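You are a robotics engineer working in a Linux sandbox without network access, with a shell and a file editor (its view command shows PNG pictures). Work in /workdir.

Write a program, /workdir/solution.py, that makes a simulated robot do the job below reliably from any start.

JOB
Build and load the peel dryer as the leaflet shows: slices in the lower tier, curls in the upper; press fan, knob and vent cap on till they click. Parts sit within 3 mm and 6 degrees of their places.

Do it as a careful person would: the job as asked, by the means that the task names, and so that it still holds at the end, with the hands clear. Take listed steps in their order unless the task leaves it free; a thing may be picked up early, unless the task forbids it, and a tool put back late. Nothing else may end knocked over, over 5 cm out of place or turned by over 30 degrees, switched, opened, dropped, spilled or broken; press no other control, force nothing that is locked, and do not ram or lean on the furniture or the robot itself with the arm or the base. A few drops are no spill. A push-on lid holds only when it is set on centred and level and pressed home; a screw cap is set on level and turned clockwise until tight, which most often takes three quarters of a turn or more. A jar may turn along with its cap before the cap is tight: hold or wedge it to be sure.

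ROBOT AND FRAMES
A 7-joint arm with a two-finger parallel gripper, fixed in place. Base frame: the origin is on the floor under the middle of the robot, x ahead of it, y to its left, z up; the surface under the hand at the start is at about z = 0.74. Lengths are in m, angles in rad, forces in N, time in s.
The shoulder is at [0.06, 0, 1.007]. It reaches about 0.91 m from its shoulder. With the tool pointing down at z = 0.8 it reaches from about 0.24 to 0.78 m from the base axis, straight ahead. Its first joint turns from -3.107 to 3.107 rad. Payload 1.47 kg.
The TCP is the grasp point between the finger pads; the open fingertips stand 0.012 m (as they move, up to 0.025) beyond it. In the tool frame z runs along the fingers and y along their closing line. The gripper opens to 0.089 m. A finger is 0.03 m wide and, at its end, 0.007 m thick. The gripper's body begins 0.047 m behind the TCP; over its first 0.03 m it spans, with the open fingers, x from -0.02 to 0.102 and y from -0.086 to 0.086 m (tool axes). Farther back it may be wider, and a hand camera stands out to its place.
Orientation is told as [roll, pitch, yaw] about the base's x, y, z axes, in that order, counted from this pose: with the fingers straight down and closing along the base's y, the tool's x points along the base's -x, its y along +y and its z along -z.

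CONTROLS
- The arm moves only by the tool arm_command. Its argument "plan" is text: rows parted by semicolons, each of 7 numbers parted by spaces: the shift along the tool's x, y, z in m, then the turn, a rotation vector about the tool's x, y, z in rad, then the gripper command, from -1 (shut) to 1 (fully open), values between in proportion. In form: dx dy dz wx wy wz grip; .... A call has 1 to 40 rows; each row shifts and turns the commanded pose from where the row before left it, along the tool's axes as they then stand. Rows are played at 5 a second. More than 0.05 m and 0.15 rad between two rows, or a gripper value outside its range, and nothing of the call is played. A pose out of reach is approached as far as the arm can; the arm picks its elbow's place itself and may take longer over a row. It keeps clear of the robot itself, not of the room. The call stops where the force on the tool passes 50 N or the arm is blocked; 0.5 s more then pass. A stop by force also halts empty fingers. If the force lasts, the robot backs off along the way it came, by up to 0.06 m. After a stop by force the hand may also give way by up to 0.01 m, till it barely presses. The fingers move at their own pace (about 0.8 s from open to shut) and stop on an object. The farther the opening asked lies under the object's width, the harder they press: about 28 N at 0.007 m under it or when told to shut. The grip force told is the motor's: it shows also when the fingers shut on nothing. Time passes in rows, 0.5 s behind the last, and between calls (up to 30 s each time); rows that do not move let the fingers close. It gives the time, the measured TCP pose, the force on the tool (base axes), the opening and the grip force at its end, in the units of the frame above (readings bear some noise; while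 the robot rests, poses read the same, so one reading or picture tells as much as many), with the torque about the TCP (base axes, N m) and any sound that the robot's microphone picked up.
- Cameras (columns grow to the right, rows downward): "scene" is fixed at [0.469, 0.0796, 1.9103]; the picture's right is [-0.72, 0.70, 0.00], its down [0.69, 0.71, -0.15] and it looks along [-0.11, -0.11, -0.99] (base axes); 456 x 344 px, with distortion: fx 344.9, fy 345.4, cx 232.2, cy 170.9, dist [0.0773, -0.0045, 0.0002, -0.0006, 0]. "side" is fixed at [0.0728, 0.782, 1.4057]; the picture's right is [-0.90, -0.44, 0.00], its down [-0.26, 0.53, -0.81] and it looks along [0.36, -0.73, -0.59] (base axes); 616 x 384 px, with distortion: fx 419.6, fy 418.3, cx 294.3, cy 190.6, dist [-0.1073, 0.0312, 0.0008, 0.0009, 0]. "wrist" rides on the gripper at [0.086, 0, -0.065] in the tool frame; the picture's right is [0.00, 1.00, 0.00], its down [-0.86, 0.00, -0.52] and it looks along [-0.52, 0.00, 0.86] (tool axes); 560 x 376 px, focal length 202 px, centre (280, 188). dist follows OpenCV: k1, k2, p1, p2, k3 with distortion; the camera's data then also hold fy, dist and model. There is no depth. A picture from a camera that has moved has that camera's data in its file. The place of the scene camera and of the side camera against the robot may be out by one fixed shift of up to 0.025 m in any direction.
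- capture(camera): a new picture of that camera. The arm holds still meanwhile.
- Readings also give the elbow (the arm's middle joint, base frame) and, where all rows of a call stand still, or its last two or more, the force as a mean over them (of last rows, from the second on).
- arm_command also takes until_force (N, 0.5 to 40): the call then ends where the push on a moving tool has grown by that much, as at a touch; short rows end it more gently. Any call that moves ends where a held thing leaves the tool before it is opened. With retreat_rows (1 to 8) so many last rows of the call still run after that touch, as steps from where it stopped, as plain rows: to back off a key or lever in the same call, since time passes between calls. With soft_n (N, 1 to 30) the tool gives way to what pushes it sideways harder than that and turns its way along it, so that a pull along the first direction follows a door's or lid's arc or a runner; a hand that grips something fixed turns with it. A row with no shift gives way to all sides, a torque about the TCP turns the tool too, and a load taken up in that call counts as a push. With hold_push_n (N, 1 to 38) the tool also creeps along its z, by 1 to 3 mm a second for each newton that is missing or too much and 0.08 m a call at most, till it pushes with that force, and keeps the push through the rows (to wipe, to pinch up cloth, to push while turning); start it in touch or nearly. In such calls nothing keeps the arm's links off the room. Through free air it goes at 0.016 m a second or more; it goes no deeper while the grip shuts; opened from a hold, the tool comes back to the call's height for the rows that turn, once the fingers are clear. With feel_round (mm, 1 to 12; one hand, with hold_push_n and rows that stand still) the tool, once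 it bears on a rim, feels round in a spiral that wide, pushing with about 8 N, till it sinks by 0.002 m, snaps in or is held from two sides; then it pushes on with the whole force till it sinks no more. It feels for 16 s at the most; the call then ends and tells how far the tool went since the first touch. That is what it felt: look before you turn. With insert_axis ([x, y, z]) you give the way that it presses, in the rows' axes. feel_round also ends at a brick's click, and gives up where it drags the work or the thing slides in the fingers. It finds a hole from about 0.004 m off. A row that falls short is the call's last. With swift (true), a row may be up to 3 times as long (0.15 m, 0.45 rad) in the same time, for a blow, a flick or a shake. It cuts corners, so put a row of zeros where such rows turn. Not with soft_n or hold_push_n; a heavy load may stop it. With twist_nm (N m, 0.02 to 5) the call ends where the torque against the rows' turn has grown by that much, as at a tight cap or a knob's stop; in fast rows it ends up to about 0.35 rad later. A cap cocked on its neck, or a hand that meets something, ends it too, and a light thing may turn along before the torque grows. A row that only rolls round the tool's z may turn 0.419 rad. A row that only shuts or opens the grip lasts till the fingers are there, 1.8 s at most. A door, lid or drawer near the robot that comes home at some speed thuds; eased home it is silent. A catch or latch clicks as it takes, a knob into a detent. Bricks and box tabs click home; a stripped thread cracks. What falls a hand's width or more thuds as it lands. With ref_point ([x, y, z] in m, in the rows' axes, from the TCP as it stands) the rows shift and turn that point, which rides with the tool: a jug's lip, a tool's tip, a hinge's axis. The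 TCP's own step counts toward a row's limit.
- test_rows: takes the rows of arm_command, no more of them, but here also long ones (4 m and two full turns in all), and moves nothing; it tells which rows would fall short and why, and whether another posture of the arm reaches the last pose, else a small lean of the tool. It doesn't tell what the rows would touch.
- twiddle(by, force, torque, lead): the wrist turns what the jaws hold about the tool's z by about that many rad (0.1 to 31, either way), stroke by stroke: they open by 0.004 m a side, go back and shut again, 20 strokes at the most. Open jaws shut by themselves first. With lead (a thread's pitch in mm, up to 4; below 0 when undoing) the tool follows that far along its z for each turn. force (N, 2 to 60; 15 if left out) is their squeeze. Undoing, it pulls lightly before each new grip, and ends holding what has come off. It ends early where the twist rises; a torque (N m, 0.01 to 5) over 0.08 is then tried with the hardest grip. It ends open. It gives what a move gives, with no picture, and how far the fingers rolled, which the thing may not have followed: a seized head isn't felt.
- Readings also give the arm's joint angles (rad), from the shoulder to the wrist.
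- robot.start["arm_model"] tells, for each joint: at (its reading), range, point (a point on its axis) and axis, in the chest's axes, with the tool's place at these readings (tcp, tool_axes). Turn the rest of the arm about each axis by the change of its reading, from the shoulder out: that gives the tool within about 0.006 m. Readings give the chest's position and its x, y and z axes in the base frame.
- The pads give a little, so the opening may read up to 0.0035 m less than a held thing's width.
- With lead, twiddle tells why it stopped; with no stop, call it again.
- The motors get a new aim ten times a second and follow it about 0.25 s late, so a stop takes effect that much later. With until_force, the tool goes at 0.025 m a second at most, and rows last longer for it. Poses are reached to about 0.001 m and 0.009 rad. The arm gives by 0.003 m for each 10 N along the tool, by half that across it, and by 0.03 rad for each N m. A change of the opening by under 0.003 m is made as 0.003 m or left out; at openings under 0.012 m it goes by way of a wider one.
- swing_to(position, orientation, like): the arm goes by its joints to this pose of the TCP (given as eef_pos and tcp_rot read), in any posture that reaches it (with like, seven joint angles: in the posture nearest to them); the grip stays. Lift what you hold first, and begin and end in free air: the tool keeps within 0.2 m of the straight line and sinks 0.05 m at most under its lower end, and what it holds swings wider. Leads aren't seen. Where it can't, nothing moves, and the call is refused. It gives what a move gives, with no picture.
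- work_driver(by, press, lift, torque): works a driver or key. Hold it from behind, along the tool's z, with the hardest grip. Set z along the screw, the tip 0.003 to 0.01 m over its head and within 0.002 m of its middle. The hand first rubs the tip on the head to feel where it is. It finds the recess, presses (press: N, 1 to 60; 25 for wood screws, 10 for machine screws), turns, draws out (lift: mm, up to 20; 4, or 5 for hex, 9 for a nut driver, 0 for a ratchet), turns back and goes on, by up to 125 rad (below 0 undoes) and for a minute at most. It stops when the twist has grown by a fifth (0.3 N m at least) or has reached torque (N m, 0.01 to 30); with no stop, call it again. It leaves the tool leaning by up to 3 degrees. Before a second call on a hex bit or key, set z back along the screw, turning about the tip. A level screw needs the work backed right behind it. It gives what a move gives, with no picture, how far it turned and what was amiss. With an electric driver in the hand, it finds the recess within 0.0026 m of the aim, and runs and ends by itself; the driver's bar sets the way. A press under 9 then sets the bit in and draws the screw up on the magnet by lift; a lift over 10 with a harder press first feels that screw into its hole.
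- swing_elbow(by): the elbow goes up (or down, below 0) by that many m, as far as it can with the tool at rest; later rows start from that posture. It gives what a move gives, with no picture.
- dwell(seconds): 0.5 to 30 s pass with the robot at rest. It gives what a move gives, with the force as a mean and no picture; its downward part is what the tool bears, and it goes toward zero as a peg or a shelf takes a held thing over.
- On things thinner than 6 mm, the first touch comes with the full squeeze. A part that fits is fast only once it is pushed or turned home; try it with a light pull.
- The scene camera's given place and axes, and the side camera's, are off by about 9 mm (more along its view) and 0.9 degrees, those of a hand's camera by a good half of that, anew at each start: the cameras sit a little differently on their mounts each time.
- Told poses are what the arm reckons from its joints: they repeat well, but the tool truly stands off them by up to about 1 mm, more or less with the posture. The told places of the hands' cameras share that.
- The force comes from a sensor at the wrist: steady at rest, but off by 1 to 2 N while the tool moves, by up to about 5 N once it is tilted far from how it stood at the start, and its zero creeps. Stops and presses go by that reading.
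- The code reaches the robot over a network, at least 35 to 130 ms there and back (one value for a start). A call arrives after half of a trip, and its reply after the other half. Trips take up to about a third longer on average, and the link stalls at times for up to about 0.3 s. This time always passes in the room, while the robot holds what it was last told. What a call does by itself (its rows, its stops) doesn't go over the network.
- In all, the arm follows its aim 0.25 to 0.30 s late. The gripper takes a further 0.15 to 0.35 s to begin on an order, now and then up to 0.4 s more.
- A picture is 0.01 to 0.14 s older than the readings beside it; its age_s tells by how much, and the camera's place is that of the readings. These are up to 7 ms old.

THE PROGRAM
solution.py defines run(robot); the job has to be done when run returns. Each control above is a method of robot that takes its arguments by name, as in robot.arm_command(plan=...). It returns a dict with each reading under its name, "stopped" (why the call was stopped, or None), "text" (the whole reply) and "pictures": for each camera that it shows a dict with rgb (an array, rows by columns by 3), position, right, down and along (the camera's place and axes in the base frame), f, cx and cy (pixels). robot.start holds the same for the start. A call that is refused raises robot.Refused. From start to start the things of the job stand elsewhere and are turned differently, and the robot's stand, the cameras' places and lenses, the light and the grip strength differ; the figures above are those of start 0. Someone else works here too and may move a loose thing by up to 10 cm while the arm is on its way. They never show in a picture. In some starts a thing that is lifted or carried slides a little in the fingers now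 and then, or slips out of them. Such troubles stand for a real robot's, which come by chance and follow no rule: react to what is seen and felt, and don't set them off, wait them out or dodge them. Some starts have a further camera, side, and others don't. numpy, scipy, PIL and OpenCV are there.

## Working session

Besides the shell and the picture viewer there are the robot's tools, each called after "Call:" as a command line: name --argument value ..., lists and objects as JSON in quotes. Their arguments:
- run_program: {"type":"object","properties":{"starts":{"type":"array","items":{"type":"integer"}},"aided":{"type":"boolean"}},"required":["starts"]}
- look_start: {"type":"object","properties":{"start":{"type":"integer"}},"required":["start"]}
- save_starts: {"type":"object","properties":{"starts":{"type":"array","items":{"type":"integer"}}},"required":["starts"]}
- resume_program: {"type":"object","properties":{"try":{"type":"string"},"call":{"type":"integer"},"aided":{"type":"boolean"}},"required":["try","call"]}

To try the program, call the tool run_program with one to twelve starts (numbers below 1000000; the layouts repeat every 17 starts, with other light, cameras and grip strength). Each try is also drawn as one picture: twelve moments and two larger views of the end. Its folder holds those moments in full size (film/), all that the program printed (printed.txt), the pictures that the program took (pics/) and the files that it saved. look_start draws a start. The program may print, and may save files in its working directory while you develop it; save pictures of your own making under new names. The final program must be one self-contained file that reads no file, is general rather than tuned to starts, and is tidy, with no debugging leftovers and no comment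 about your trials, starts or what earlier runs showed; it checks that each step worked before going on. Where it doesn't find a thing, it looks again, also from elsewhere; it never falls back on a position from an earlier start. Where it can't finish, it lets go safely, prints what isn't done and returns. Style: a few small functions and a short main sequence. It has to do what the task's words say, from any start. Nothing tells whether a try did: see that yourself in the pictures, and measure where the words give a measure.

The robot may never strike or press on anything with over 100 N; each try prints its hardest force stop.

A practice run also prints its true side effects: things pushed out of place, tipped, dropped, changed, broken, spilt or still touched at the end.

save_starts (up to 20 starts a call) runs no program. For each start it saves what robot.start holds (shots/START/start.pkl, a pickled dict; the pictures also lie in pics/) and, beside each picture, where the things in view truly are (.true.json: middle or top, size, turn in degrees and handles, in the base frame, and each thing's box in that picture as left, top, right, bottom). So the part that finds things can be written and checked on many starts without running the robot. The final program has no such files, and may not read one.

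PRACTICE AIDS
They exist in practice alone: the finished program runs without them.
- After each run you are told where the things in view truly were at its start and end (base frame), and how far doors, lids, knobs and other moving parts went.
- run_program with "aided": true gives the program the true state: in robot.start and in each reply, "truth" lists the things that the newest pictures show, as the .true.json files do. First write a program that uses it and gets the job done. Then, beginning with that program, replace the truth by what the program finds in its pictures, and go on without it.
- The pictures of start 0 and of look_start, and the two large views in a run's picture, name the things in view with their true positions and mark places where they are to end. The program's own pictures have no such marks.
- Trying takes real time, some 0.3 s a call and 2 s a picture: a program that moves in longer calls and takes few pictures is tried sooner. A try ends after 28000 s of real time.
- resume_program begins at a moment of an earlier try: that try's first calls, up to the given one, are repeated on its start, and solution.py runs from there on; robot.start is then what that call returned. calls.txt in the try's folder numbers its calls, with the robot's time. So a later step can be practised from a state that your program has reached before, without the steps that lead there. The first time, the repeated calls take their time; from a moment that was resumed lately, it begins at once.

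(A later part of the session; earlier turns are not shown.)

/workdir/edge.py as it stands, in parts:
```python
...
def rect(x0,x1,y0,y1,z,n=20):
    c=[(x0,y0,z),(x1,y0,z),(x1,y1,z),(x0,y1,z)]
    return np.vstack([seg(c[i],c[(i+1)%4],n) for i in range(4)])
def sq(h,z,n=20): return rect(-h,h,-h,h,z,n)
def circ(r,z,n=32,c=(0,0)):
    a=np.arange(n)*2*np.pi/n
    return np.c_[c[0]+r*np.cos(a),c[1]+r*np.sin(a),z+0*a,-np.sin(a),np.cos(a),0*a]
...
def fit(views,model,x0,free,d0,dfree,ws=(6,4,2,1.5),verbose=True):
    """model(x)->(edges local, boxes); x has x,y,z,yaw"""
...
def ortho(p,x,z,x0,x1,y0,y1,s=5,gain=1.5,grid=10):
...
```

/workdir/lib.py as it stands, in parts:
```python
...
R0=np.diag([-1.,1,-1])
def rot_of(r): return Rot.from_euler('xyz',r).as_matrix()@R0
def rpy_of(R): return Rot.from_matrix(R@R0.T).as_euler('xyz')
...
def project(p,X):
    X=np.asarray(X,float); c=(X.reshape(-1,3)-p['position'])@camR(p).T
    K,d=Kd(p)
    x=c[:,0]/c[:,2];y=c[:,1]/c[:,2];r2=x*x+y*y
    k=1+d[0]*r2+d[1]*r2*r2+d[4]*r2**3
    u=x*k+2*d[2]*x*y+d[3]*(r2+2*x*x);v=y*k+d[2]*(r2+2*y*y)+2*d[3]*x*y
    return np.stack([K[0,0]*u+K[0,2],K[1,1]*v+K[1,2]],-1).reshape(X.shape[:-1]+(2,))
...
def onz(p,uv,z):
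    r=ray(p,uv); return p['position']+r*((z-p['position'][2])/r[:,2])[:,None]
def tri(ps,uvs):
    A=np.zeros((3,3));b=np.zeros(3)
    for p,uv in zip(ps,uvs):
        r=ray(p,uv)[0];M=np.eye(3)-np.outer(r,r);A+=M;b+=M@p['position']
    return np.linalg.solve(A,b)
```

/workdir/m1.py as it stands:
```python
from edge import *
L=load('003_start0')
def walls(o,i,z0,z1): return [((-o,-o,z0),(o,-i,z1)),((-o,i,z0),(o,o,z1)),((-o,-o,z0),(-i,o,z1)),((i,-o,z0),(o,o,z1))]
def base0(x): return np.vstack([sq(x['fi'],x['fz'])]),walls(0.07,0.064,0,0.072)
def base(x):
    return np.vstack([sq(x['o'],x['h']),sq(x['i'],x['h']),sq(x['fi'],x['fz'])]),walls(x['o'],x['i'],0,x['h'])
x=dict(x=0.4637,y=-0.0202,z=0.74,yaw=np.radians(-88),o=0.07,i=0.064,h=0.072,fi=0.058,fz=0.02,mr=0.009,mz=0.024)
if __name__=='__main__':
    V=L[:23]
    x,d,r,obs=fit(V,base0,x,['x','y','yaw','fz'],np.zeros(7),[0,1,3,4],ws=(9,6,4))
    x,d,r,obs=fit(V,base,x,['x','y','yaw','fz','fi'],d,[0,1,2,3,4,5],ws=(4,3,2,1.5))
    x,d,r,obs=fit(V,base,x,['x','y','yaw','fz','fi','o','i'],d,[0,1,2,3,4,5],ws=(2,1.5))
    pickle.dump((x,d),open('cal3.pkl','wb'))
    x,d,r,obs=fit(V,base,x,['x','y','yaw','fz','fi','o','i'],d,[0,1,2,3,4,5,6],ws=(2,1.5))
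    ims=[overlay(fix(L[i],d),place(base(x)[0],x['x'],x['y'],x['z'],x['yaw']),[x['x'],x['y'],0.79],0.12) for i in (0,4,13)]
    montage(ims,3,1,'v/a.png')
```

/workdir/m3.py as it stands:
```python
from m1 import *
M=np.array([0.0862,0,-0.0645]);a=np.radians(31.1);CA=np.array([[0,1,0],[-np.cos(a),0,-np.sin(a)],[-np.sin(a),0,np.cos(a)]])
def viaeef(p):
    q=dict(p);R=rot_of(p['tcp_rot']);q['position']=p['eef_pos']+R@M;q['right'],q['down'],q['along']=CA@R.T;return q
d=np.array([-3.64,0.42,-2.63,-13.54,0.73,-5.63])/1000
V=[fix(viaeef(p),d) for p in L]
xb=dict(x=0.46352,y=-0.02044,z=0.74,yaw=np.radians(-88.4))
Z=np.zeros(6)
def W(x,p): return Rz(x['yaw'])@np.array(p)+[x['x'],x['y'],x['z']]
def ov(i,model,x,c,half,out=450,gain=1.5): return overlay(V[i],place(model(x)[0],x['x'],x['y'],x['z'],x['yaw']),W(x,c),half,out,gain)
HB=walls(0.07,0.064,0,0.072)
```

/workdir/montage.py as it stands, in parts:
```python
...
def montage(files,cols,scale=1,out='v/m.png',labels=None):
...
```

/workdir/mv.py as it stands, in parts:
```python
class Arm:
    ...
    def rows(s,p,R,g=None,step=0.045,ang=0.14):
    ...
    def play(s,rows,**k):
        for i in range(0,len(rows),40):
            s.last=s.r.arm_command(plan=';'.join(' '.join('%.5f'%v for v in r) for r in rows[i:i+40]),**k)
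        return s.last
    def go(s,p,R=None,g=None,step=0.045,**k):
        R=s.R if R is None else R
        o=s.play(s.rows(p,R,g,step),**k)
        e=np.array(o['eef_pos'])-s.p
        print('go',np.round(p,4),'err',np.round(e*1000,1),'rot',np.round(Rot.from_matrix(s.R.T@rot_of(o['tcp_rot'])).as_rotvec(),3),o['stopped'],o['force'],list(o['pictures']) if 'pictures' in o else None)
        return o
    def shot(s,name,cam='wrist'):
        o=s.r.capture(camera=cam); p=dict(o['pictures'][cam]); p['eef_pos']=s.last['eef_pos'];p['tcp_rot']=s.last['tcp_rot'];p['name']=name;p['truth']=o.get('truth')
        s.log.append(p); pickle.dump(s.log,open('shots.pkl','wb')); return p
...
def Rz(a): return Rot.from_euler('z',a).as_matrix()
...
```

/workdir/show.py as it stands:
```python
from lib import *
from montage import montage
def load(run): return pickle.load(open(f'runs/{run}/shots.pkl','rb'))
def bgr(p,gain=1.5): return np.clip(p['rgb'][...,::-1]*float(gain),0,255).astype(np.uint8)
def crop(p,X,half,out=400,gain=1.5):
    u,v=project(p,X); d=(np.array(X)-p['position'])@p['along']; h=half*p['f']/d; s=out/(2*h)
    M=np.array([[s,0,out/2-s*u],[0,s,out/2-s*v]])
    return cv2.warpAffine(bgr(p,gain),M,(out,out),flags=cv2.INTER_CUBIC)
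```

View /workdir/v/a.png

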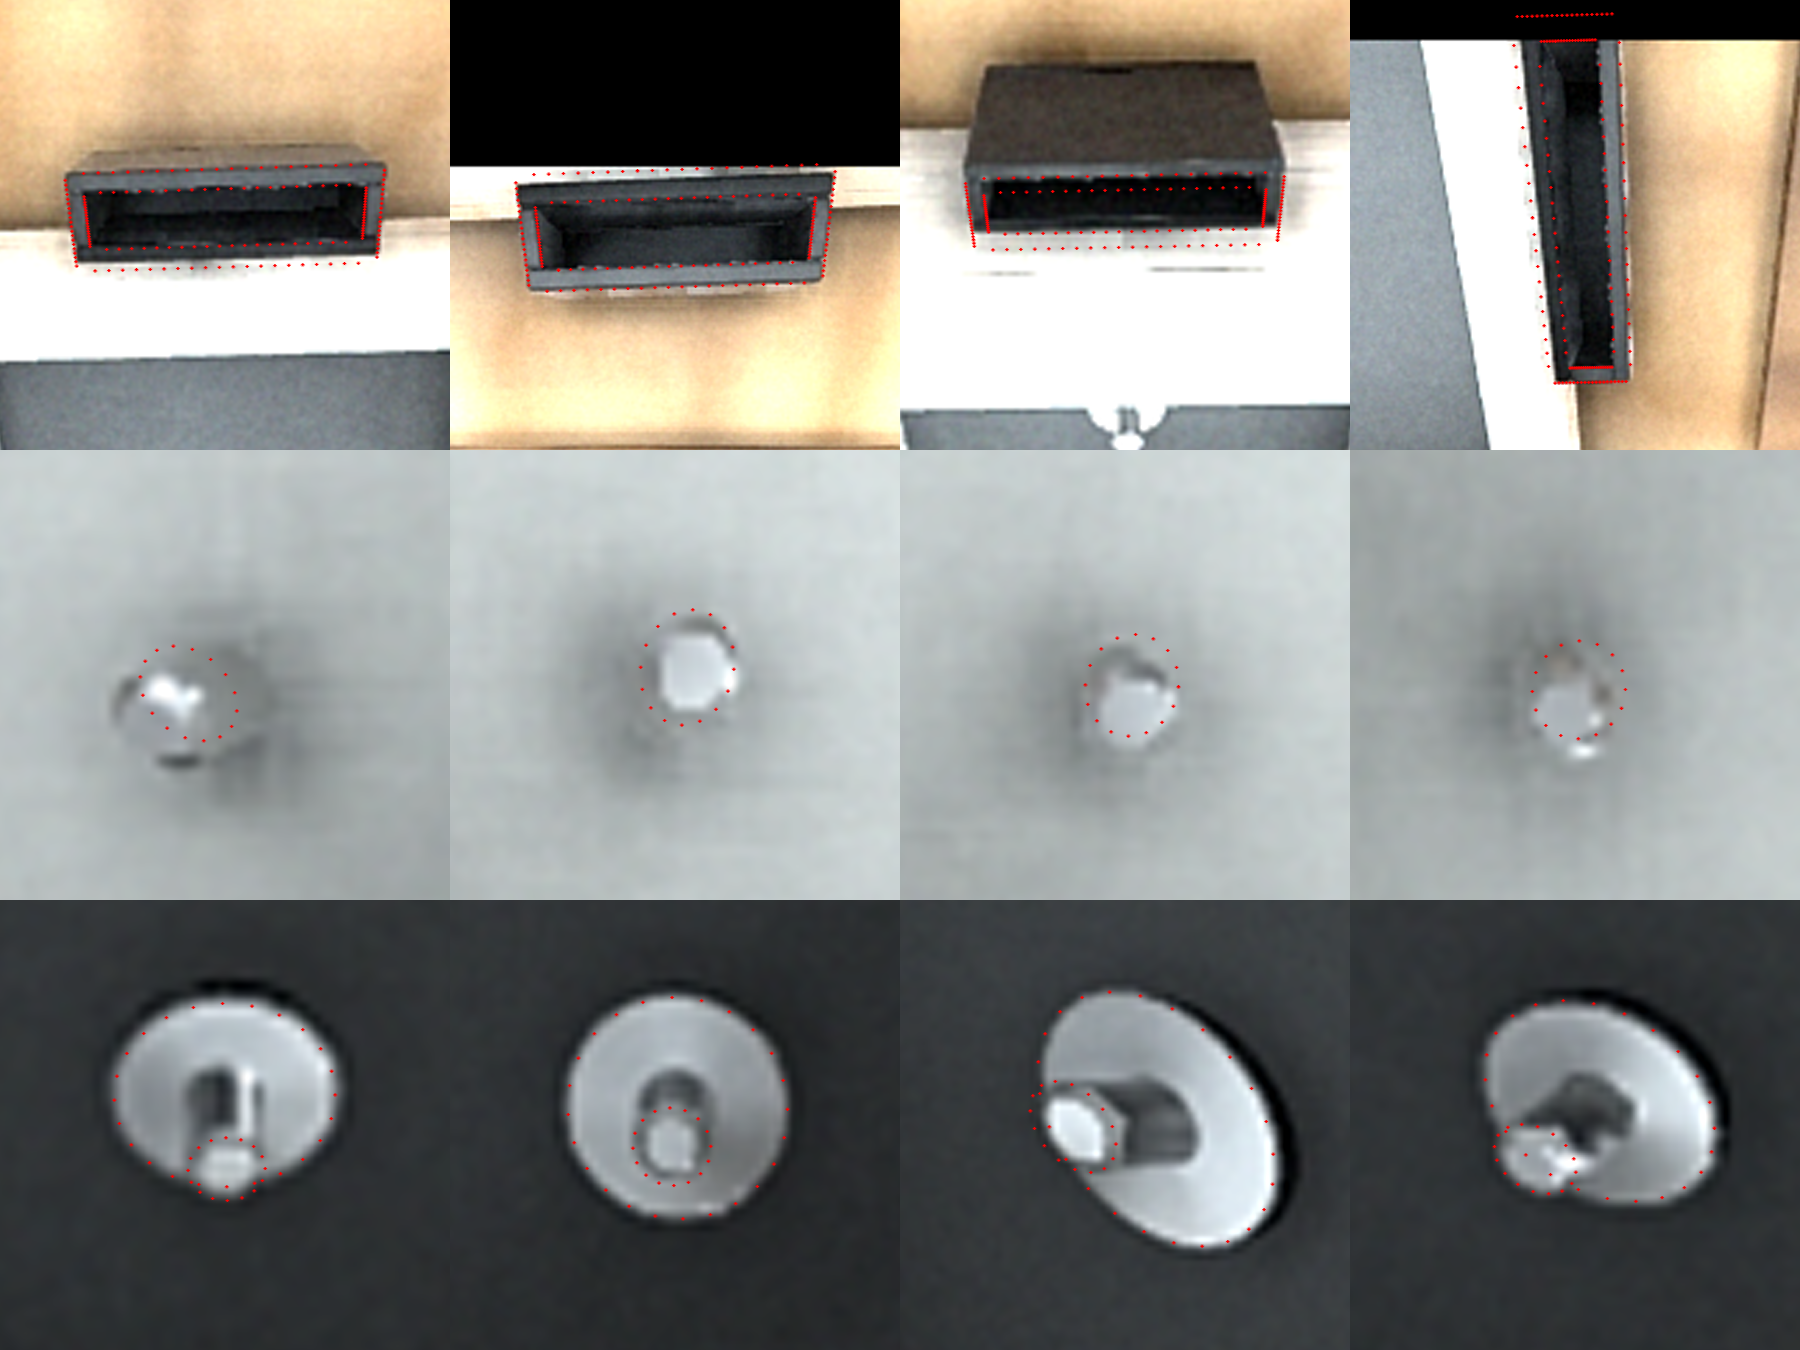

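```bash
cd /workdir; cat > m4.py <<'E'
from m3 import *
ims=[]
def pocket(x): return np.vstack([rect(0.07,x['px'],-x['py'],x['py'],x['pz']),rect(x['qa'],x['qb'],-x['qy'],x['qy'],x['pz'])]),HB
x=dict(xb,px=0.086,py=0.029,pz=0.039,qa=0.073,qb=0.083,qy=0.026)
x,_,r,o=fit([V[i] for i in (9,16,17,18,19,21,22)],pocket,x,['px','py','pz','qa','qb','qy'],Z,[],ws=(2,1.5,1.5))
ims+=[ov(i,pocket,x,(0.078,0,0.045),0.04,gain=4) for i in (9,19)]
def shaft(x): return np.vstack([circ(x['r'],x['sz'],16,(x['sx'],x['sy']))]),HB
# triangulate from clicked centres of the shaft's top
def uv(i,c,half,px,out=450):
    p=V[i];X=W(xb,c);u=project(p,X);s=out/(2*half*p['f']/((X-p['position'])@p['along']));return u+(np.array(px)-out/2)/s
X=tri([V[i] for i in (4,11,20,21)],[uv(i,(0.038,-0.098,0.025),0.015,px) for i,px in ((4,(150,272)),(11,(241,222)),(20,(230,262)),(21,(215,260)))])
print((X-[xb['x'],xb['y'],0.74])@Rz(xb['yaw'])*1000)
def tier(x): return np.vstack([sq(x['o'],x['h']),sq(x['i'],x['h'])]),walls(x['o'],x['i'],0.005,x['h'])
x=dict(x=0.521,y=0.164,z=0.748,yaw=np.radians(-94),o=0.07,i=0.064,h=0.04)
TV=[V[i] for i in (23,24,25,26)]
x,_,r,o=fit(TV,tier,x,['x','y','yaw','o','i','h'],Z,[],ws=(4,2,1.5))
xt=x
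def post(x): return circ(x['r'],x['pz'],24),[]
x,_,r,o=fit(TV,post,dict(x,r=0.007,pz=0.034),['r','pz'],Z,[],ws=(4,2,1.5))
ims+=[ov(i,post,x,(0,0,0.025),0.025) for i in (23,25)]
montage(ims,4,1,'v/a.png')
montage([ortho(V[i],xt,z,-75,75,-75,75,6) for i,z in ((23,0.007),(24,0.007),(23,0.015),(24,0.015))],2,1,'v/b.png')
E
python3 m4.py
```

```text
{'px': 86.59, 'py': 29.11, 'pz': 37.56, 'qa': 73.05, 'qb': 83.1, 'qy': 26.06} d [0. 0. 0. 0. 0. 0.] med [0.31, 0.29, 0.26, 0.24, 0.22, 0.72]
[ 38.10469353 -97.15903381  35.86537767]
{'x': 520.54, 'y': 163.68, 'yaw': -93.66, 'o': 69.95, 'i': 64.17, 'h': 39.86} d [0. 0. 0. 0. 0. 0.] med [0.2, 0.17, 0.2, 0.25]
{'r': 7.9, 'pz': 30.31} d [0. 0. 0. 0. 0. 0.] med [0.19, 0.41, 0.19, 0.28]
```

View /workdir/v/a.png

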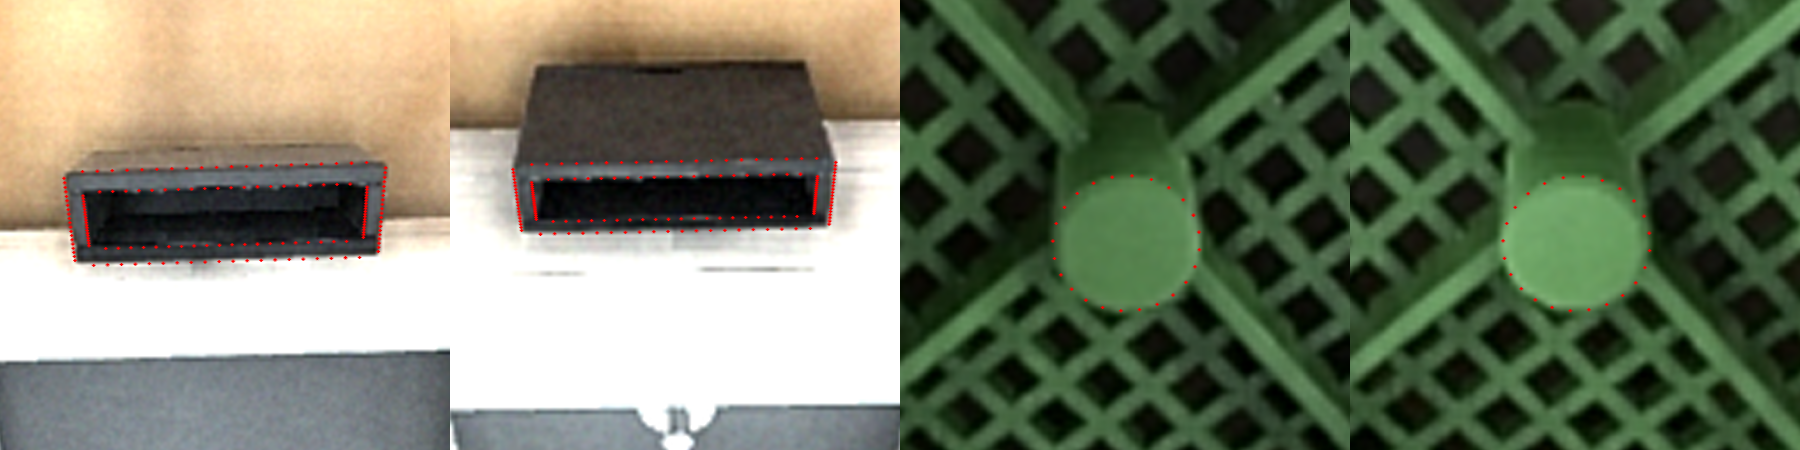

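View /workdir/v/b.png

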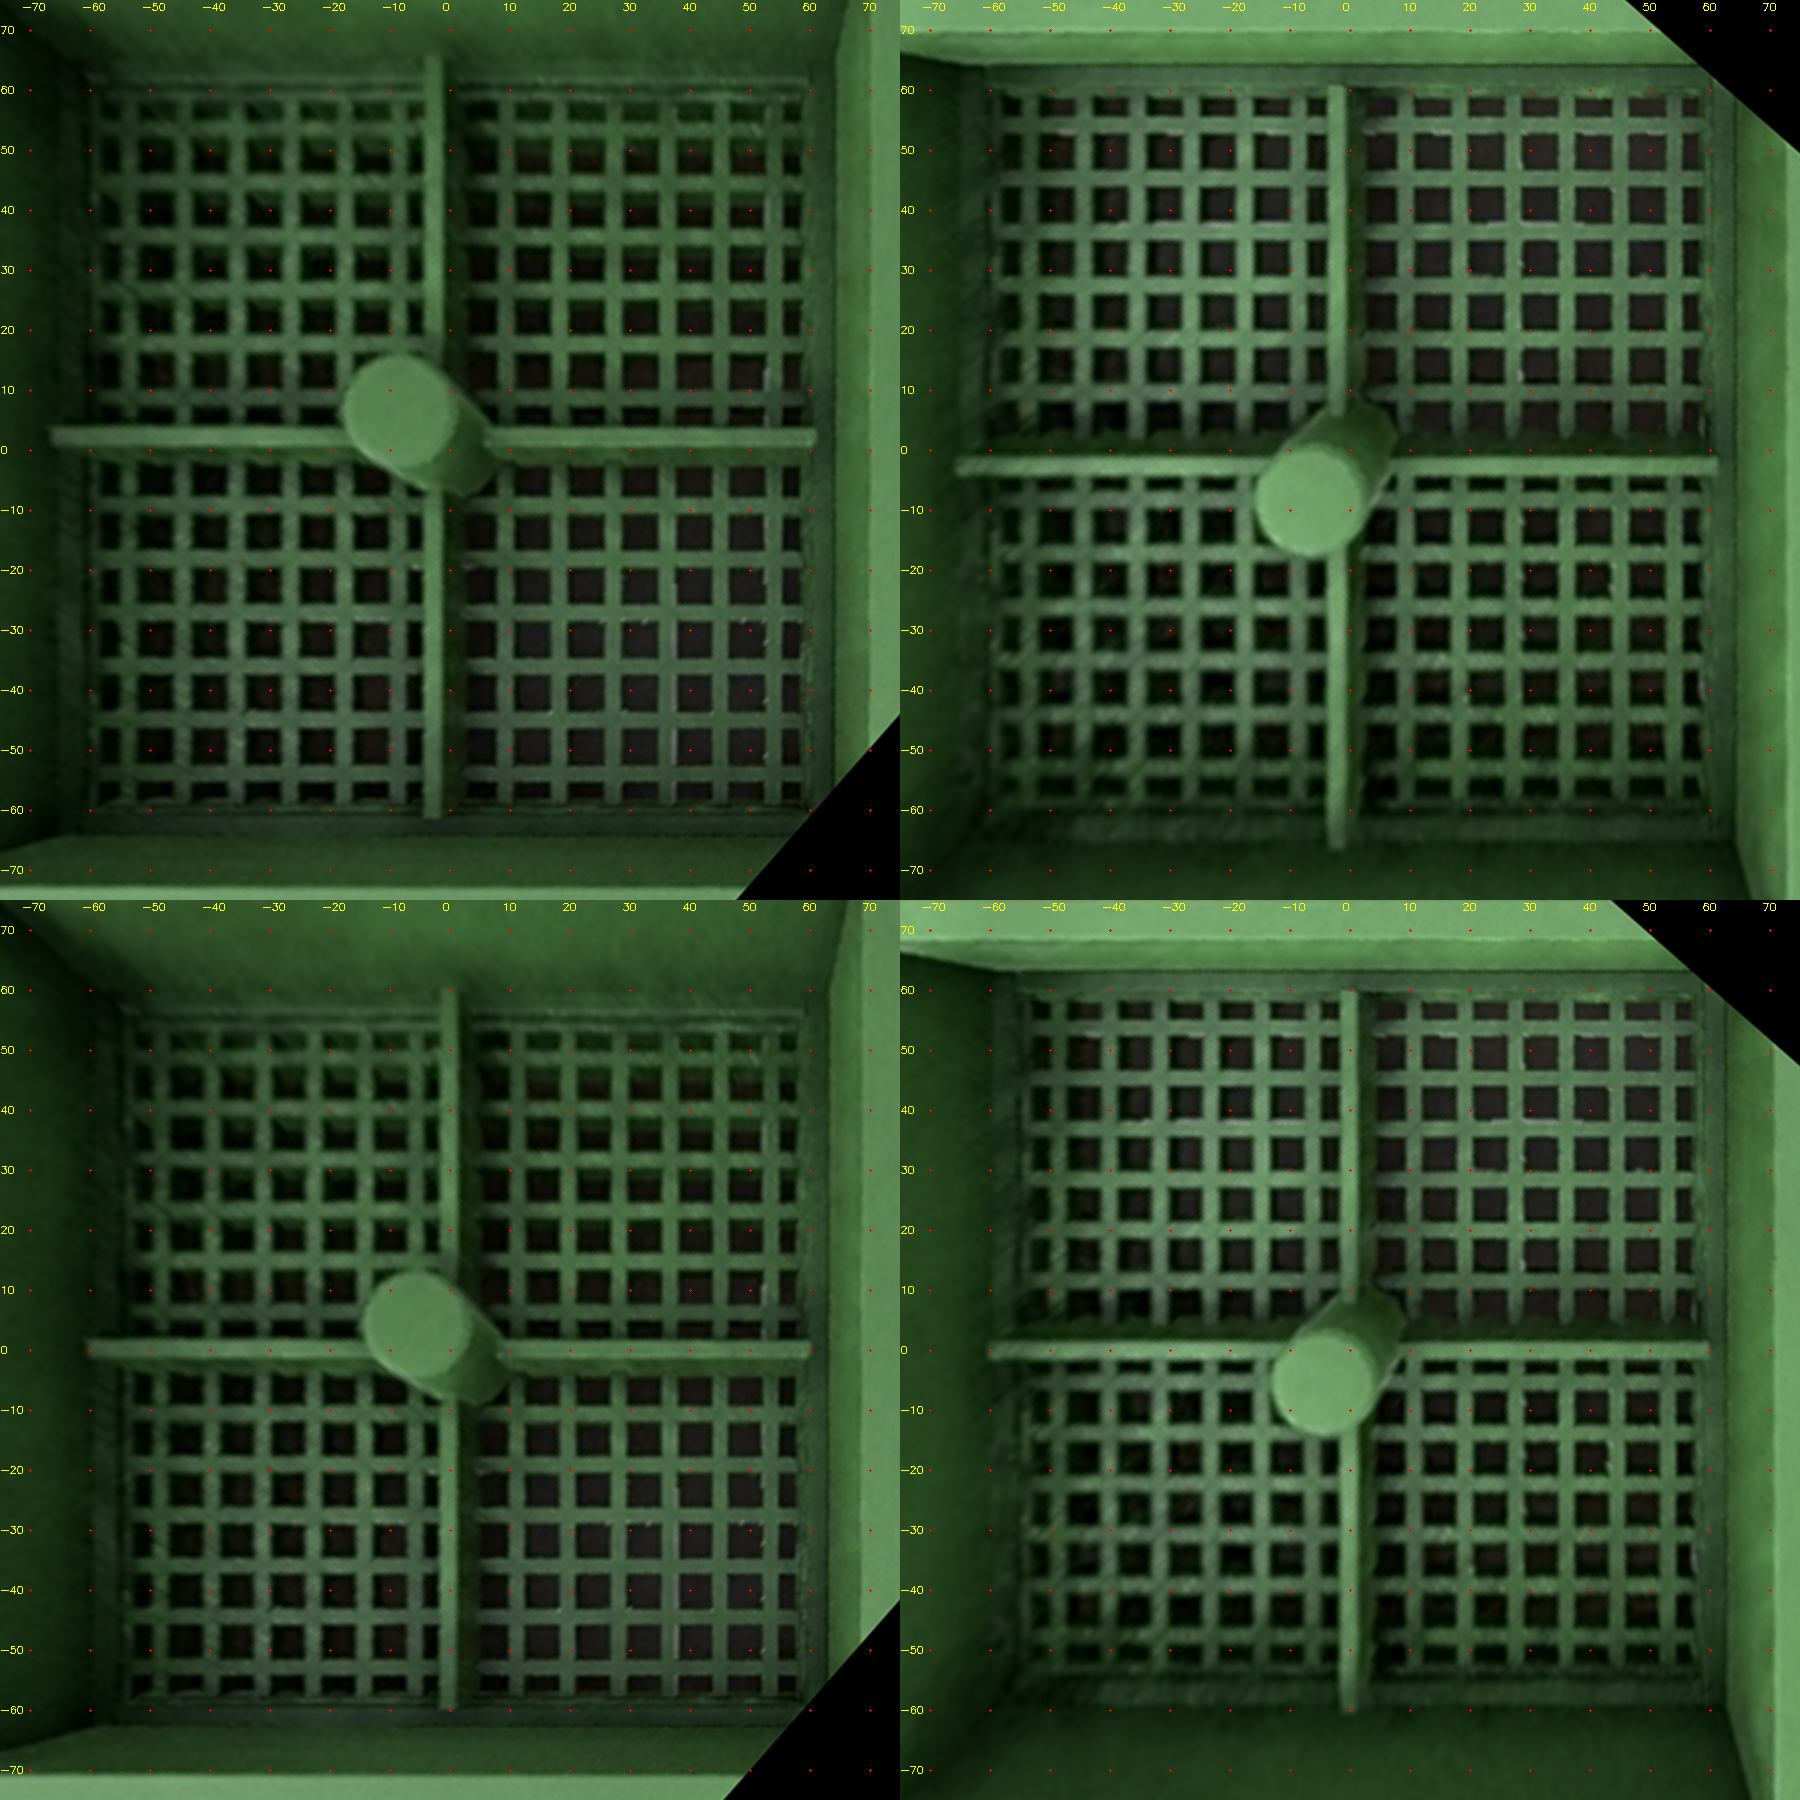

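```bash
cd /workdir
cat > m4.py <<'E'
from m3 import *
ims=[]
def guard(x): return np.vstack([sq(x['o'],x['h']),circ(x['r'],x['pz'],24)]),[((-.008,-.008,0),(.008,.008,0.015))]
x=dict(x=0.351,y=0.175,z=0.748,yaw=np.radians(-94),o=0.063,h=0.003,r=0.008,pz=0.016)
x,_,r,o=fit([V[i] for i in (27,28,29,30)],guard,x,['x','y','yaw','o','h','r','pz'],Z,[],ws=(3,2,1.5))
ims+=[ov(27,guard,x,(0,0,0.01),0.025,gain=3),ov(29,guard,x,(0.06,0.06,0.0),0.025,gain=3)]
def lid(x): return np.vstack([sq(x['o'],x['h']),circ(x['r'],x['pz'],32),circ(x['ri'],x['pz'],32)]),[]
x=dict(x=0.53,y=0.376,z=0.748,yaw=np.radians(8),o=0.07,h=0.008,r=0.015,ri=0.011,pz=0.022)
x,_,r,o=fit([V[i] for i in (31,32,33,34)],lid,x,['x','y','yaw','o','h','r','ri','pz'],Z,[],ws=(3,2,1.5))
ims+=[ov(31,lid,x,(0,0,0.01),0.025),ov(33,lid,x,(0.055,0.055,0.0),0.03)]
def two(x): return np.vstack([circ(x['r'],x['h'],32),circ(x['r2'],x['h2'],32)]),[]
def one(x): return np.vstack([circ(x['r'],x['h'],32)]),[]
X=tri([V[i] for i in (35,36,37)],[project(L[i],[0.54,-0.224,0.757])+(np.array(px)-200)*(2*0.035*L[i]['f']/((np.array([0.54,-0.224,0.757])-L[i]['position'])@L[i]['along']))/400 for i,px in ((35,(175,190)),(36,(220,246)),(37,(262,224)))]);print(X)
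x=dict(x=X[0],y=X[1],z=0.748,yaw=0,r=0.012,h=X[2]-0.748,r2=0.013,h2=0.0)
x,_,r,o=fit([V[i] for i in (35,36,37)],one,x,['x','y','r','h'],Z,[],ws=(3,2,1.5))
ims+=[ov(i,two,x,(0,0,0.008),0.022) for i in (35,36,37)]
x=dict(x=0.676,y=-0.332,z=0.74,yaw=0,r=0.009,h=0.021,r2=0.029,h2=0.002)
x,_,r,o=fit([V[i] for i in (52,53)],two,x,['x','y','r','h','r2','h2'],Z,[],ws=(3,2,1.5))
ims+=[ov(i,two,x,(0,0,0.008),0.035,gain=2.5) for i in (52,)]
x=dict(x=0.736,y=-0.41,z=0.74,yaw=0,r=0.019,h=0.02,r2=0.0105,h2=0.0)
x,_,r,o=fit([V[i] for i in (54,55)],one,x,['x','y','r'],Z,[],ws=(3,2,1.5))
def cap(x): return np.vstack([circ(x['r'],x['h'],32),circ(x['r'],0.010,32),circ(x['r2'],x['h2'],32)]),[]
ims+=[ov(i,cap,x,(0,0,0.008),0.028,gain=2) for i in (54,)]
x=dict(x=0.497,y=-0.335,z=0.748,yaw=0,r=0.0165,h=0.021,r2=0.0165,h2=0.0)
def curl(x): return np.vstack([circ(x['r'],x['h'],32),circ(0.02,0.0105,32),circ(x['r2'],x['h2'],32)]),[]
ims+=[ov(i,curl,x,(0,0,0.008),0.03,gain=2) for i in (38,39,40)]
montage(ims,4,1,'v/a.png')
E
python3 m4.py
```

```text
{'x': 351.16, 'y': 174.77, 'yaw': -93.73, 'o': 63.21, 'h': 3.21, 'r': 8.92, 'pz': 15.34} d [0. 0. 0. 0. 0. 0.] med [0.11, 0.1, 0.46, 0.19]
{'x': 529.73, 'y': 376.4, 'yaw': 7.98, 'o': 69.35, 'h': 9.88, 'r': 16.03, 'ri': 12.36, 'pz': 21.54} d [0. 0. 0. 0. 0. 0.] med [0.31, 0.33, 0.24, 0.33]
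[ 0.54042561 -0.21524026  0.76448822]
{'x': 540.07, 'y': -215.22, 'r': 12.57, 'h': 17.26} d [0. 0. 0. 0. 0. 0.] med [0.54, 0.2, 0.16]
{'x': 675.7, 'y': -331.56, 'r': 8.95, 'h': 20.54, 'r2': 29.18, 'h2': 1.97} d [0. 0. 0. 0. 0. 0.] med [0.21, 0.28]
{'x': 732.35, 'y': -409.61, 'r': 19.03} d [0. 0. 0. 0. 0. 0.] med [0.12]
```

View /workdir/v/a.png

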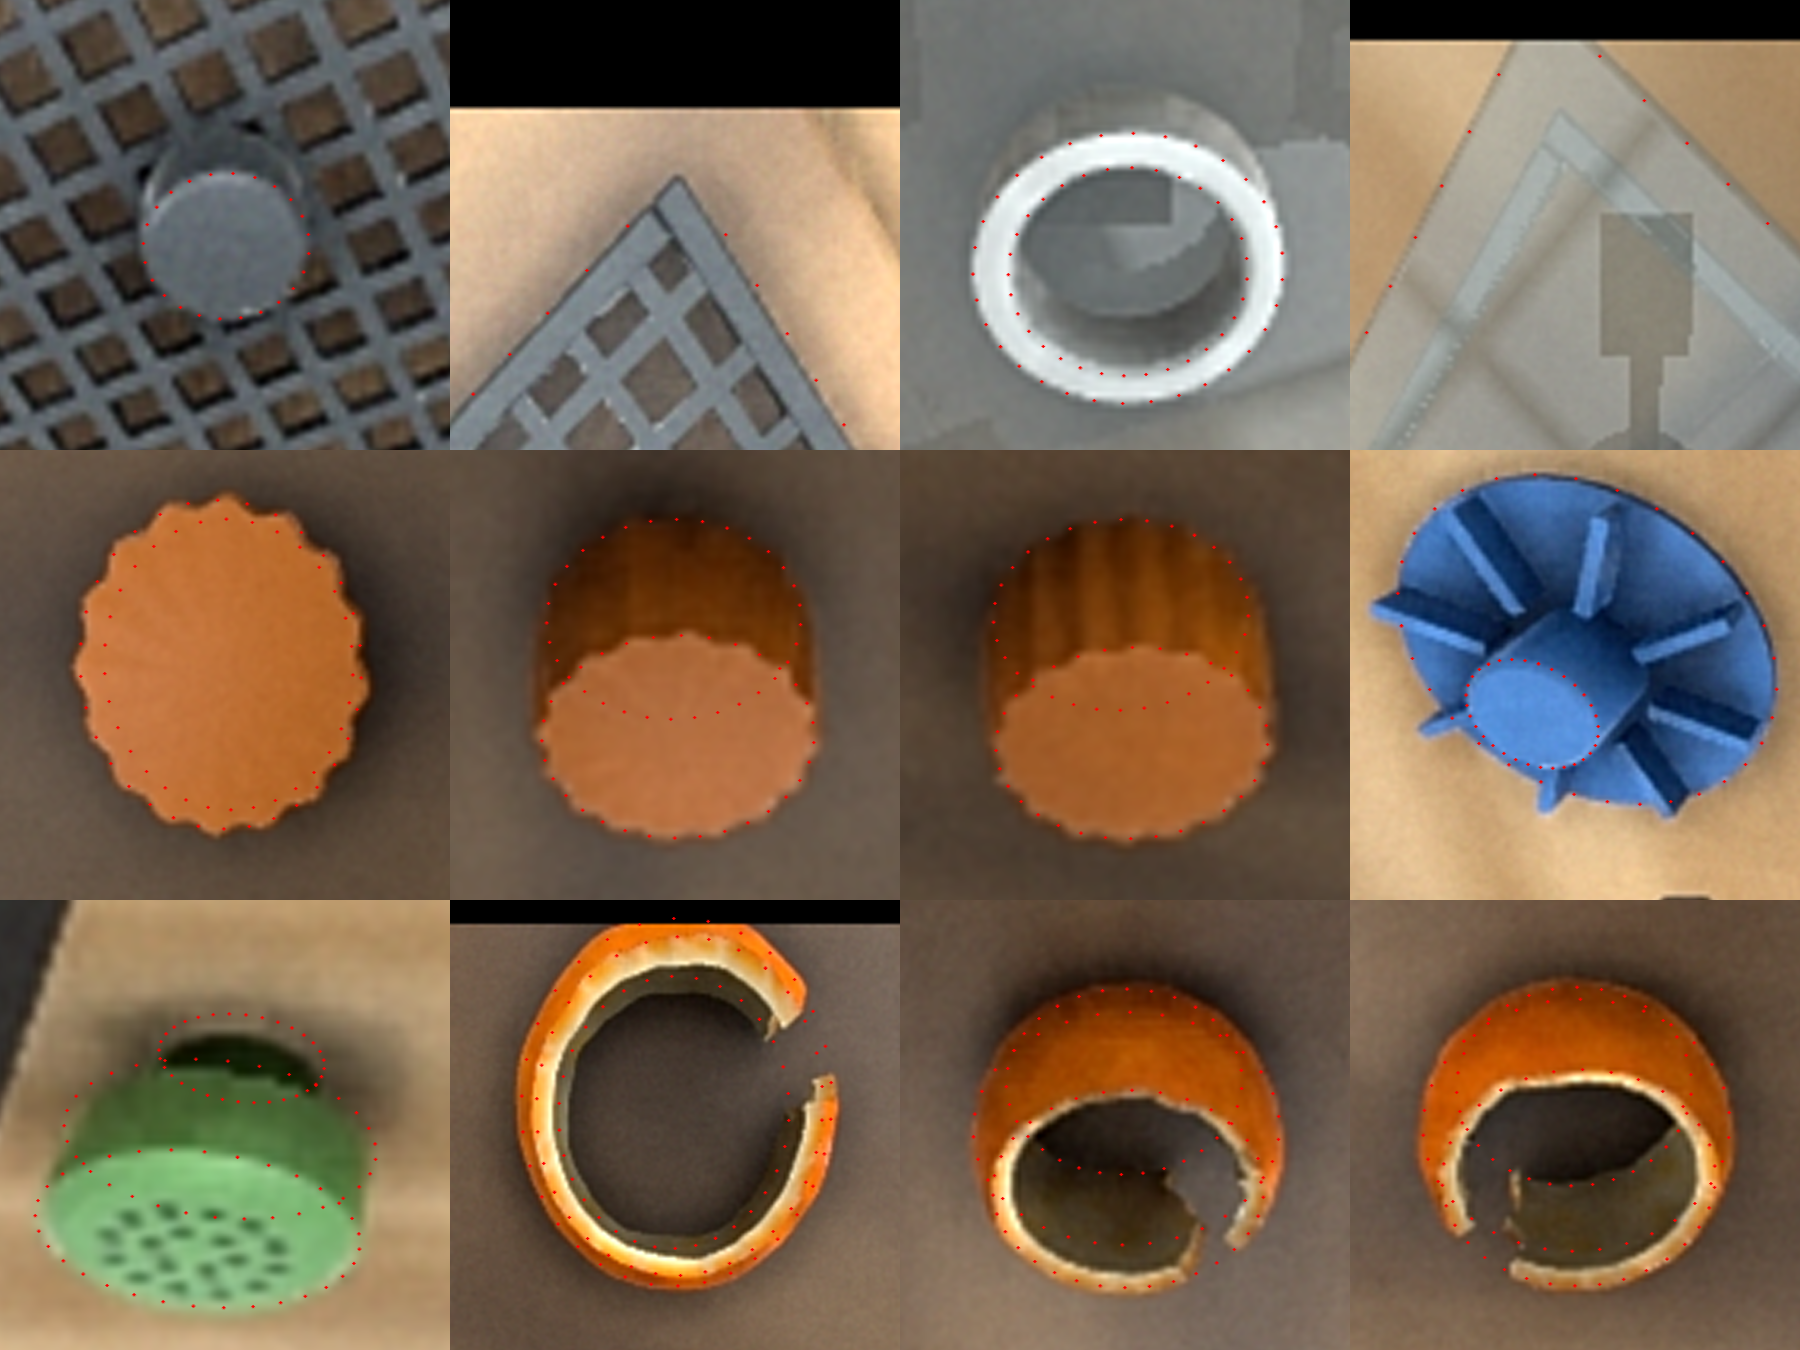

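```bash
cd /workdir
python3 - <<'E'
from m3 import *
for i in (17,43):
    p=V[i];g=p['rgb'].astype(float)
    for u in (240,270,300,330):
        col=g[:,u,0]-g[:,u,2]; 
        X=onz(p,np.c_[np.full(376,u),np.arange(376)],0.74)
        k=[v for v in range(150,330) if 0.2<X[v,0]<0.28 and col[v]>15 and col[v+1]<=15]
        print(i,u,[X[v].round(4) for v in k])
E
cat > kin.py <<'E'
class Kin:
    def __init__(s,start):
        s.m={k:np.array(v,float) for k,v in start['arm_model'].items()}; s.o=np.array(start['chest position'])
    def fk(s,q):
        m=s.m;R=np.eye(3);t=np.zeros(3);ax=[];pt=[]
        for a,p,d in zip(m['axis'],m['point'],q-m['at']):
            ax.append(R@a);pt.append(R@p+t)
            Q=Rot.from_rotvec(a*d).as_matrix();t=t+R@(p-Q@p);R=R@Q
        p=R@m['tcp']+t;ax=np.array(ax)
        return p+s.o,R@m['tool_axes'].T,np.r_[np.cross(ax,p-np.array(pt)).T,ax.T]
    def ik(s,p,R):
        az=np.arctan2(p[1],p[0]-0.06);yaw=np.arctan2(-R[0,1],R[1,1])
        q=np.array([az,0.3,0,2.0,0,0.9,(az-yaw)%(2*np.pi)-np.pi])
        for _ in range(60):
            p1,R1,J=s.fk(q);e=np.r_[p-p1,Rot.from_matrix(R@R1.T).as_rotvec()]
            J=np.delete(J,2,1);dq=np.linalg.solve(J.T@J+1e-4*np.eye(6),J.T@e)
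            q=q+np.insert(dq,2,0)*min(1,0.3/max(np.abs(dq).max(),1e-9))
            if np.abs(e).max()<1e-4: return q
def swing(a,K,p,yaw,tilt=0.):
    R=Rz(yaw)@Rot.from_euler('y',tilt).as_matrix()@R0;p=np.array(p,float);q=K.ik(p,R);t=a.last['time']
    o=a.last=a.r.swing_to(position=list(map(float,p)),orientation=list(map(float,rpy_of(R))),like=list(map(float,q)))
    a.p=p;a.R=R
    print('swing',p,yaw,'dt',round(o['time']-t,1),'err',np.round((np.array(o['eef_pos'])-p)*1000,1),np.round(Rot.from_matrix(R.T@rot_of(o['tcp_rot'])).as_rotvec(),3),q.round(2),np.round(o['joint angles'],2))
    return o
E
cat lib.py mv.py kin.py > t.py; python3 - <<'E'
from t import *
d=pickle.load(open('shots/0/start.pkl','rb'));K=Kin(d)
print(K.fk(np.array([-0.414, -0.25, 0.314, 2.25, 0.082, 1.129, 2.218]))[:2])
for p,y in (([0.46,-0.03,0.98],0.79),([0.77,0,0.78],3),([0.25,0,0.78],3),([0.04,0.51,0.8],4)): print(K.ik(np.array(p),Rz(y)@R0))
E
```

```text
17 240 [array([ 0.2459, -0.062 ,  0.74  ])]
17 270 [array([ 0.246 , -0.0998,  0.74  ])]
17 300 [array([ 0.2462, -0.1377,  0.74  ])]
17 330 [array([ 0.2464, -0.1755,  0.74  ])]
43 240 []
43 270 [array([ 0.2477, -0.3113,  0.74  ])]
43 300 [array([ 0.2475, -0.3462,  0.74  ])]
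43 330 [array([ 0.2472, -0.3812,  0.74  ])]
(array([ 0.46031034, -0.03021219,  0.98051635]), array([[-7.11410069e-01, -7.02774880e-01,  1.80874782e-03],
       [-7.02777009e-01,  7.11405898e-01, -2.48054204e-03],
       [ 4.56538630e-04, -3.03583893e-03, -9.99995338e-01]]))
[-7.46210095e-02 -2.36198364e-01  0.00000000e+00  2.25096640e+00
 -8.95178424e-05  1.12675552e+00  2.27683872e+00]
[2.22474041e-04 1.13049812e+00 0.00000000e+00 8.26619480e-01
 3.24612123e-05 1.18438986e+00 1.41652600e-01]
[ 7.53884248e-04 -6.65598744e-01  0.00000000e+00  3.22289416e+00
 -1.39966171e-04  5.84237373e-01  1.42293731e-01]
[ 1.61031336e+00  3.73538676e-01  0.00000000e+00  2.07372193e+00
 -4.78407113e-06  6.94259400e-01  7.51705105e-01]
```

```bash
cd /workdir; cat lib.py mv.py kin.py > solution.py; cat >> solution.py <<'E'
def run(robot):
    a=Arm(robot);K=Kin(robot.start);D=np.radians
    def sync():
        a.p=np.array(a.last['eef_pos']);a.R=rot_of(a.last['tcp_rot'])
    def touch(v,n,step=0.0004):
        r=np.r_[a.R.T@np.array(v)*step,0,0,0,a.g];o=a.play([r]*n,until_force=2);sync()
        return o
    swing(a,K,[0.45,-0.03,0.98],D(180))
    print(a.last['text'])
    for i in range(4):
        o=a.play([np.r_[0,0,0,0,0,0,1]]);print(o['eef_pos'],o['tcp_rot'],o['time'])
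    for i in range(3):
        o=a.play([np.r_[0.04,0,0,0,0,0,1]]*2);print(o['eef_pos'],o['tcp_rot'],o['time'])
        o=a.play([np.r_[-0.04,0,0,0,0,0,1]]*2);print(o['eef_pos'],o['tcp_rot'],o['time'])
    o=robot.capture(camera='wrist');print(o['text'],list(o))
    swing(a,K,[0.40,-0.56,0.85],D(120))
    for g in (1,0.5,0.12,-0.1,-0.42,-0.64,-1):
        a.g=g;o=a.play([np.r_[np.zeros(6),g]]);print(g,o['opening'],o['grasp_force'],o['time']);a.shot('fing%s'%g)
    a.go([0.40,-0.56,0.772]);o=touch([0,0,-1],40);print(o['text'])
    a.go([0.40,-0.56,0.80])
    for yaw in (90,180):
        swing(a,K,[0.20,-0.45,0.85],D(yaw));R=a.R.copy();x=0.228 if yaw==90 else 0.222
        for h in (1,3,6,10,15,20,25,30,36,42):
            a.play(a.rows([x-0.004,-0.45,0.765-h/1000],R))
            o=touch([1,0,0],40,0.0005);print('yaw',yaw,'h',h,o['eef_pos'],o['force'],o['stopped'])
            x=a.p[0]-0.005
            a.play(a.rows(a.p-[0.008,0,0],R))
        a.go([0.19,-0.45,0.85])
    swing(a,K,[0.66,-0.41,0.81],D(150),D(15));a.shot('cap')
    swing(a,K,[0.70,-0.41,0.80],D(150),D(25));a.shot('cap')
E
```

```text
(no output)
```

Call:
run_program --starts '[0]' --aided true

```text
start 0: the program ran to its end; ended at 182 s after 98 calls; force stops 0; side effects: none; picture: runs/004_start0/film.png
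truly, at the start (base frame, m): peel dryer base middle [0.44, -0.029, 0.776], turned -88.0 degrees; air filter middle [0.568, -0.431, 0.775], turned -90.0 degrees; fan guard middle [0.351, 0.175, 0.756], turned -94.0 degrees; drying tier middle [0.362, 0.344, 0.768], turned -94.0 degrees; mandarin slice middle [0.363, -0.186, 0.759], turned -90.0 degrees; mandarin slice middle [0.363, -0.266, 0.759], turned -90.0 degrees; mandarin slice middle [0.363, -0.346, 0.759], turned -90.0 degrees; mandarin slice middle [0.363, -0.426, 0.759], turned -90.0 degrees; drying tier middle [0.521, 0.164, 0.768], turned -94.0 degrees; peel curl middle [0.425, -0.196, 0.759], turned -1.0 degrees; peel curl middle [0.296, -0.288, 0.759], turned 116.0 degrees; peel curl middle [0.497, -0.335, 0.759], turned -44.0 degrees; peel curl middle [0.432, -0.415, 0.759], turned -52.0 degrees; dryer lid middle [0.53, 0.376, 0.759], turned 8.0 degrees; fan middle [0.676, -0.332, 0.75], turned 19.0 degrees; vent cap middle [0.736, -0.41, 0.75], turned 69.0 degrees
truly, at the end (base frame, m): peel dryer base middle [0.44, -0.029, 0.776], turned -88.0 degrees; air filter middle [0.568, -0.431, 0.775], turned -90.0 degrees; fan guard middle [0.351, 0.175, 0.756], turned -94.0 degrees; drying tier middle [0.362, 0.344, 0.768], turned -94.0 degrees; mandarin slice middle [0.363, -0.186, 0.759], turned -90.0 degrees; mandarin slice middle [0.363, -0.266, 0.759], turned -90.0 degrees; mandarin slice middle [0.363, -0.346, 0.759], turned -90.0 degrees; mandarin slice middle [0.363, -0.426, 0.759], turned -90.0 degrees; drying tier middle [0.521, 0.164, 0.768], turned -94.0 degrees; peel curl middle [0.425, -0.196, 0.759], turned -1.0 degrees; peel curl middle [0.296, -0.288, 0.759], turned 116.0 degrees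; peel curl middle [0.497, -0.335, 0.759], turned -44.0 degrees; peel curl middle [0.432, -0.415, 0.759], turned -52.0 degrees; dryer lid middle [0.53, 0.376, 0.759], turned 8.0 degrees; fan middle [0.676, -0.332, 0.75], turned 19.0 degrees; vent cap middle [0.736, -0.41, 0.75], turned 69.0 degrees
2299, -0.4502, 0.7643] [-1.1, -0.1, 0.0] stopped in row 29: the force on the tool changed by as much as was asked; the commanded pose now lies on the row's line, as far along as the tool got
yaw 180 h 3 [0.23, -0.4498, 0.7619] [-0.9, 0.2, -0.1] stopped in row 20: the force on the tool changed by as much as was asked; the commanded pose now lies on the row's line, as far along as the tool got
yaw 180 h 6 [0.23, -0.4504, 0.7592] [-1.3, -0.1, -0.1] stopped in row 22: the force on the tool changed by as much as was asked; the commanded pose now lies on the row's line, as far along as the tool got
yaw 180 h 10 [0.2302, -0.4498, 0.7549] [-1.1, 0.1, -0.2] stopped in row 22: the force on the tool changed by as much as was asked; the commanded pose now lies on the row's line, as far along as the tool got
yaw 180 h 15 [0.2302, -0.4499, 0.7497] [-0.8, -0.1, -0.3] stopped in row 20: the force on the tool changed by as much as was asked; the commanded pose now lies on the row's line, as far along as the tool got
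yaw 180 h 20 [0.2299, -0.4502, 0.7452] [-1.3, -0.2, -0.1] stopped in row 22: the force on the tool changed by as much as was asked; the commanded pose now lies on the row's line, as far along as the tool got
yaw 180 h 25 [0.2301, -0.4499, 0.7398] [-1.2, -0.3, 0.0] stopped in row 22: the force on the tool changed by as much as was asked; the commanded pose now lies on the row's line, as far along as the tool got
yaw 180 h 30 [0.2302, -0.4502, 0.735] [-0.9, 0.0, -0.4] stopped in row 21: the force on the tool changed by as much as was asked; the commanded pose now lies on the row's line, as far along as the tool got
yaw 180 h 36 [0.2301, -0.4496, 0.7292] [-0.9, -0.4, -0.2] stopped in row 22: the force on the tool changed by as much as was asked; the commanded pose now lies on the row's line, as far along as the tool got
yaw 180 h 42 [0.23, -0.4505, 0.7229] [-1.4, -0.4, -0.2] stopped in row 22: the force on the tool changed by as much as was asked; the commanded pose now lies on the row's line, as far along as the tool got
go [ 0.19 -0.45  0.85] err [0.  0.9 0.6] rot [0.    0.    0.002] None [-0.4, 0.0, -0.2] []
swing [ 0.66 -0.41  0.81] 2.6179938779914944 dt 3.0 err [-0.3 -0.6  0.2] [ 0.  0. -0.] [-0.6   0.89  0.    1.26  0.03  0.73 -0.1 ] [-0.59  0.89 -0.02  1.26  0.06  0.73 -0.12]
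swing [ 0.7  -0.41  0.8 ] 2.6179938779914944 dt 2.2 err [-0.6 -0.4 -0.9] [-0.002 -0.001 -0.   ] [-0.57  0.94  0.    1.28  0.04  0.48 -0.08] [-0.56  0.94 -0.02  1.28  0.07  0.49 -0.1 ]
```

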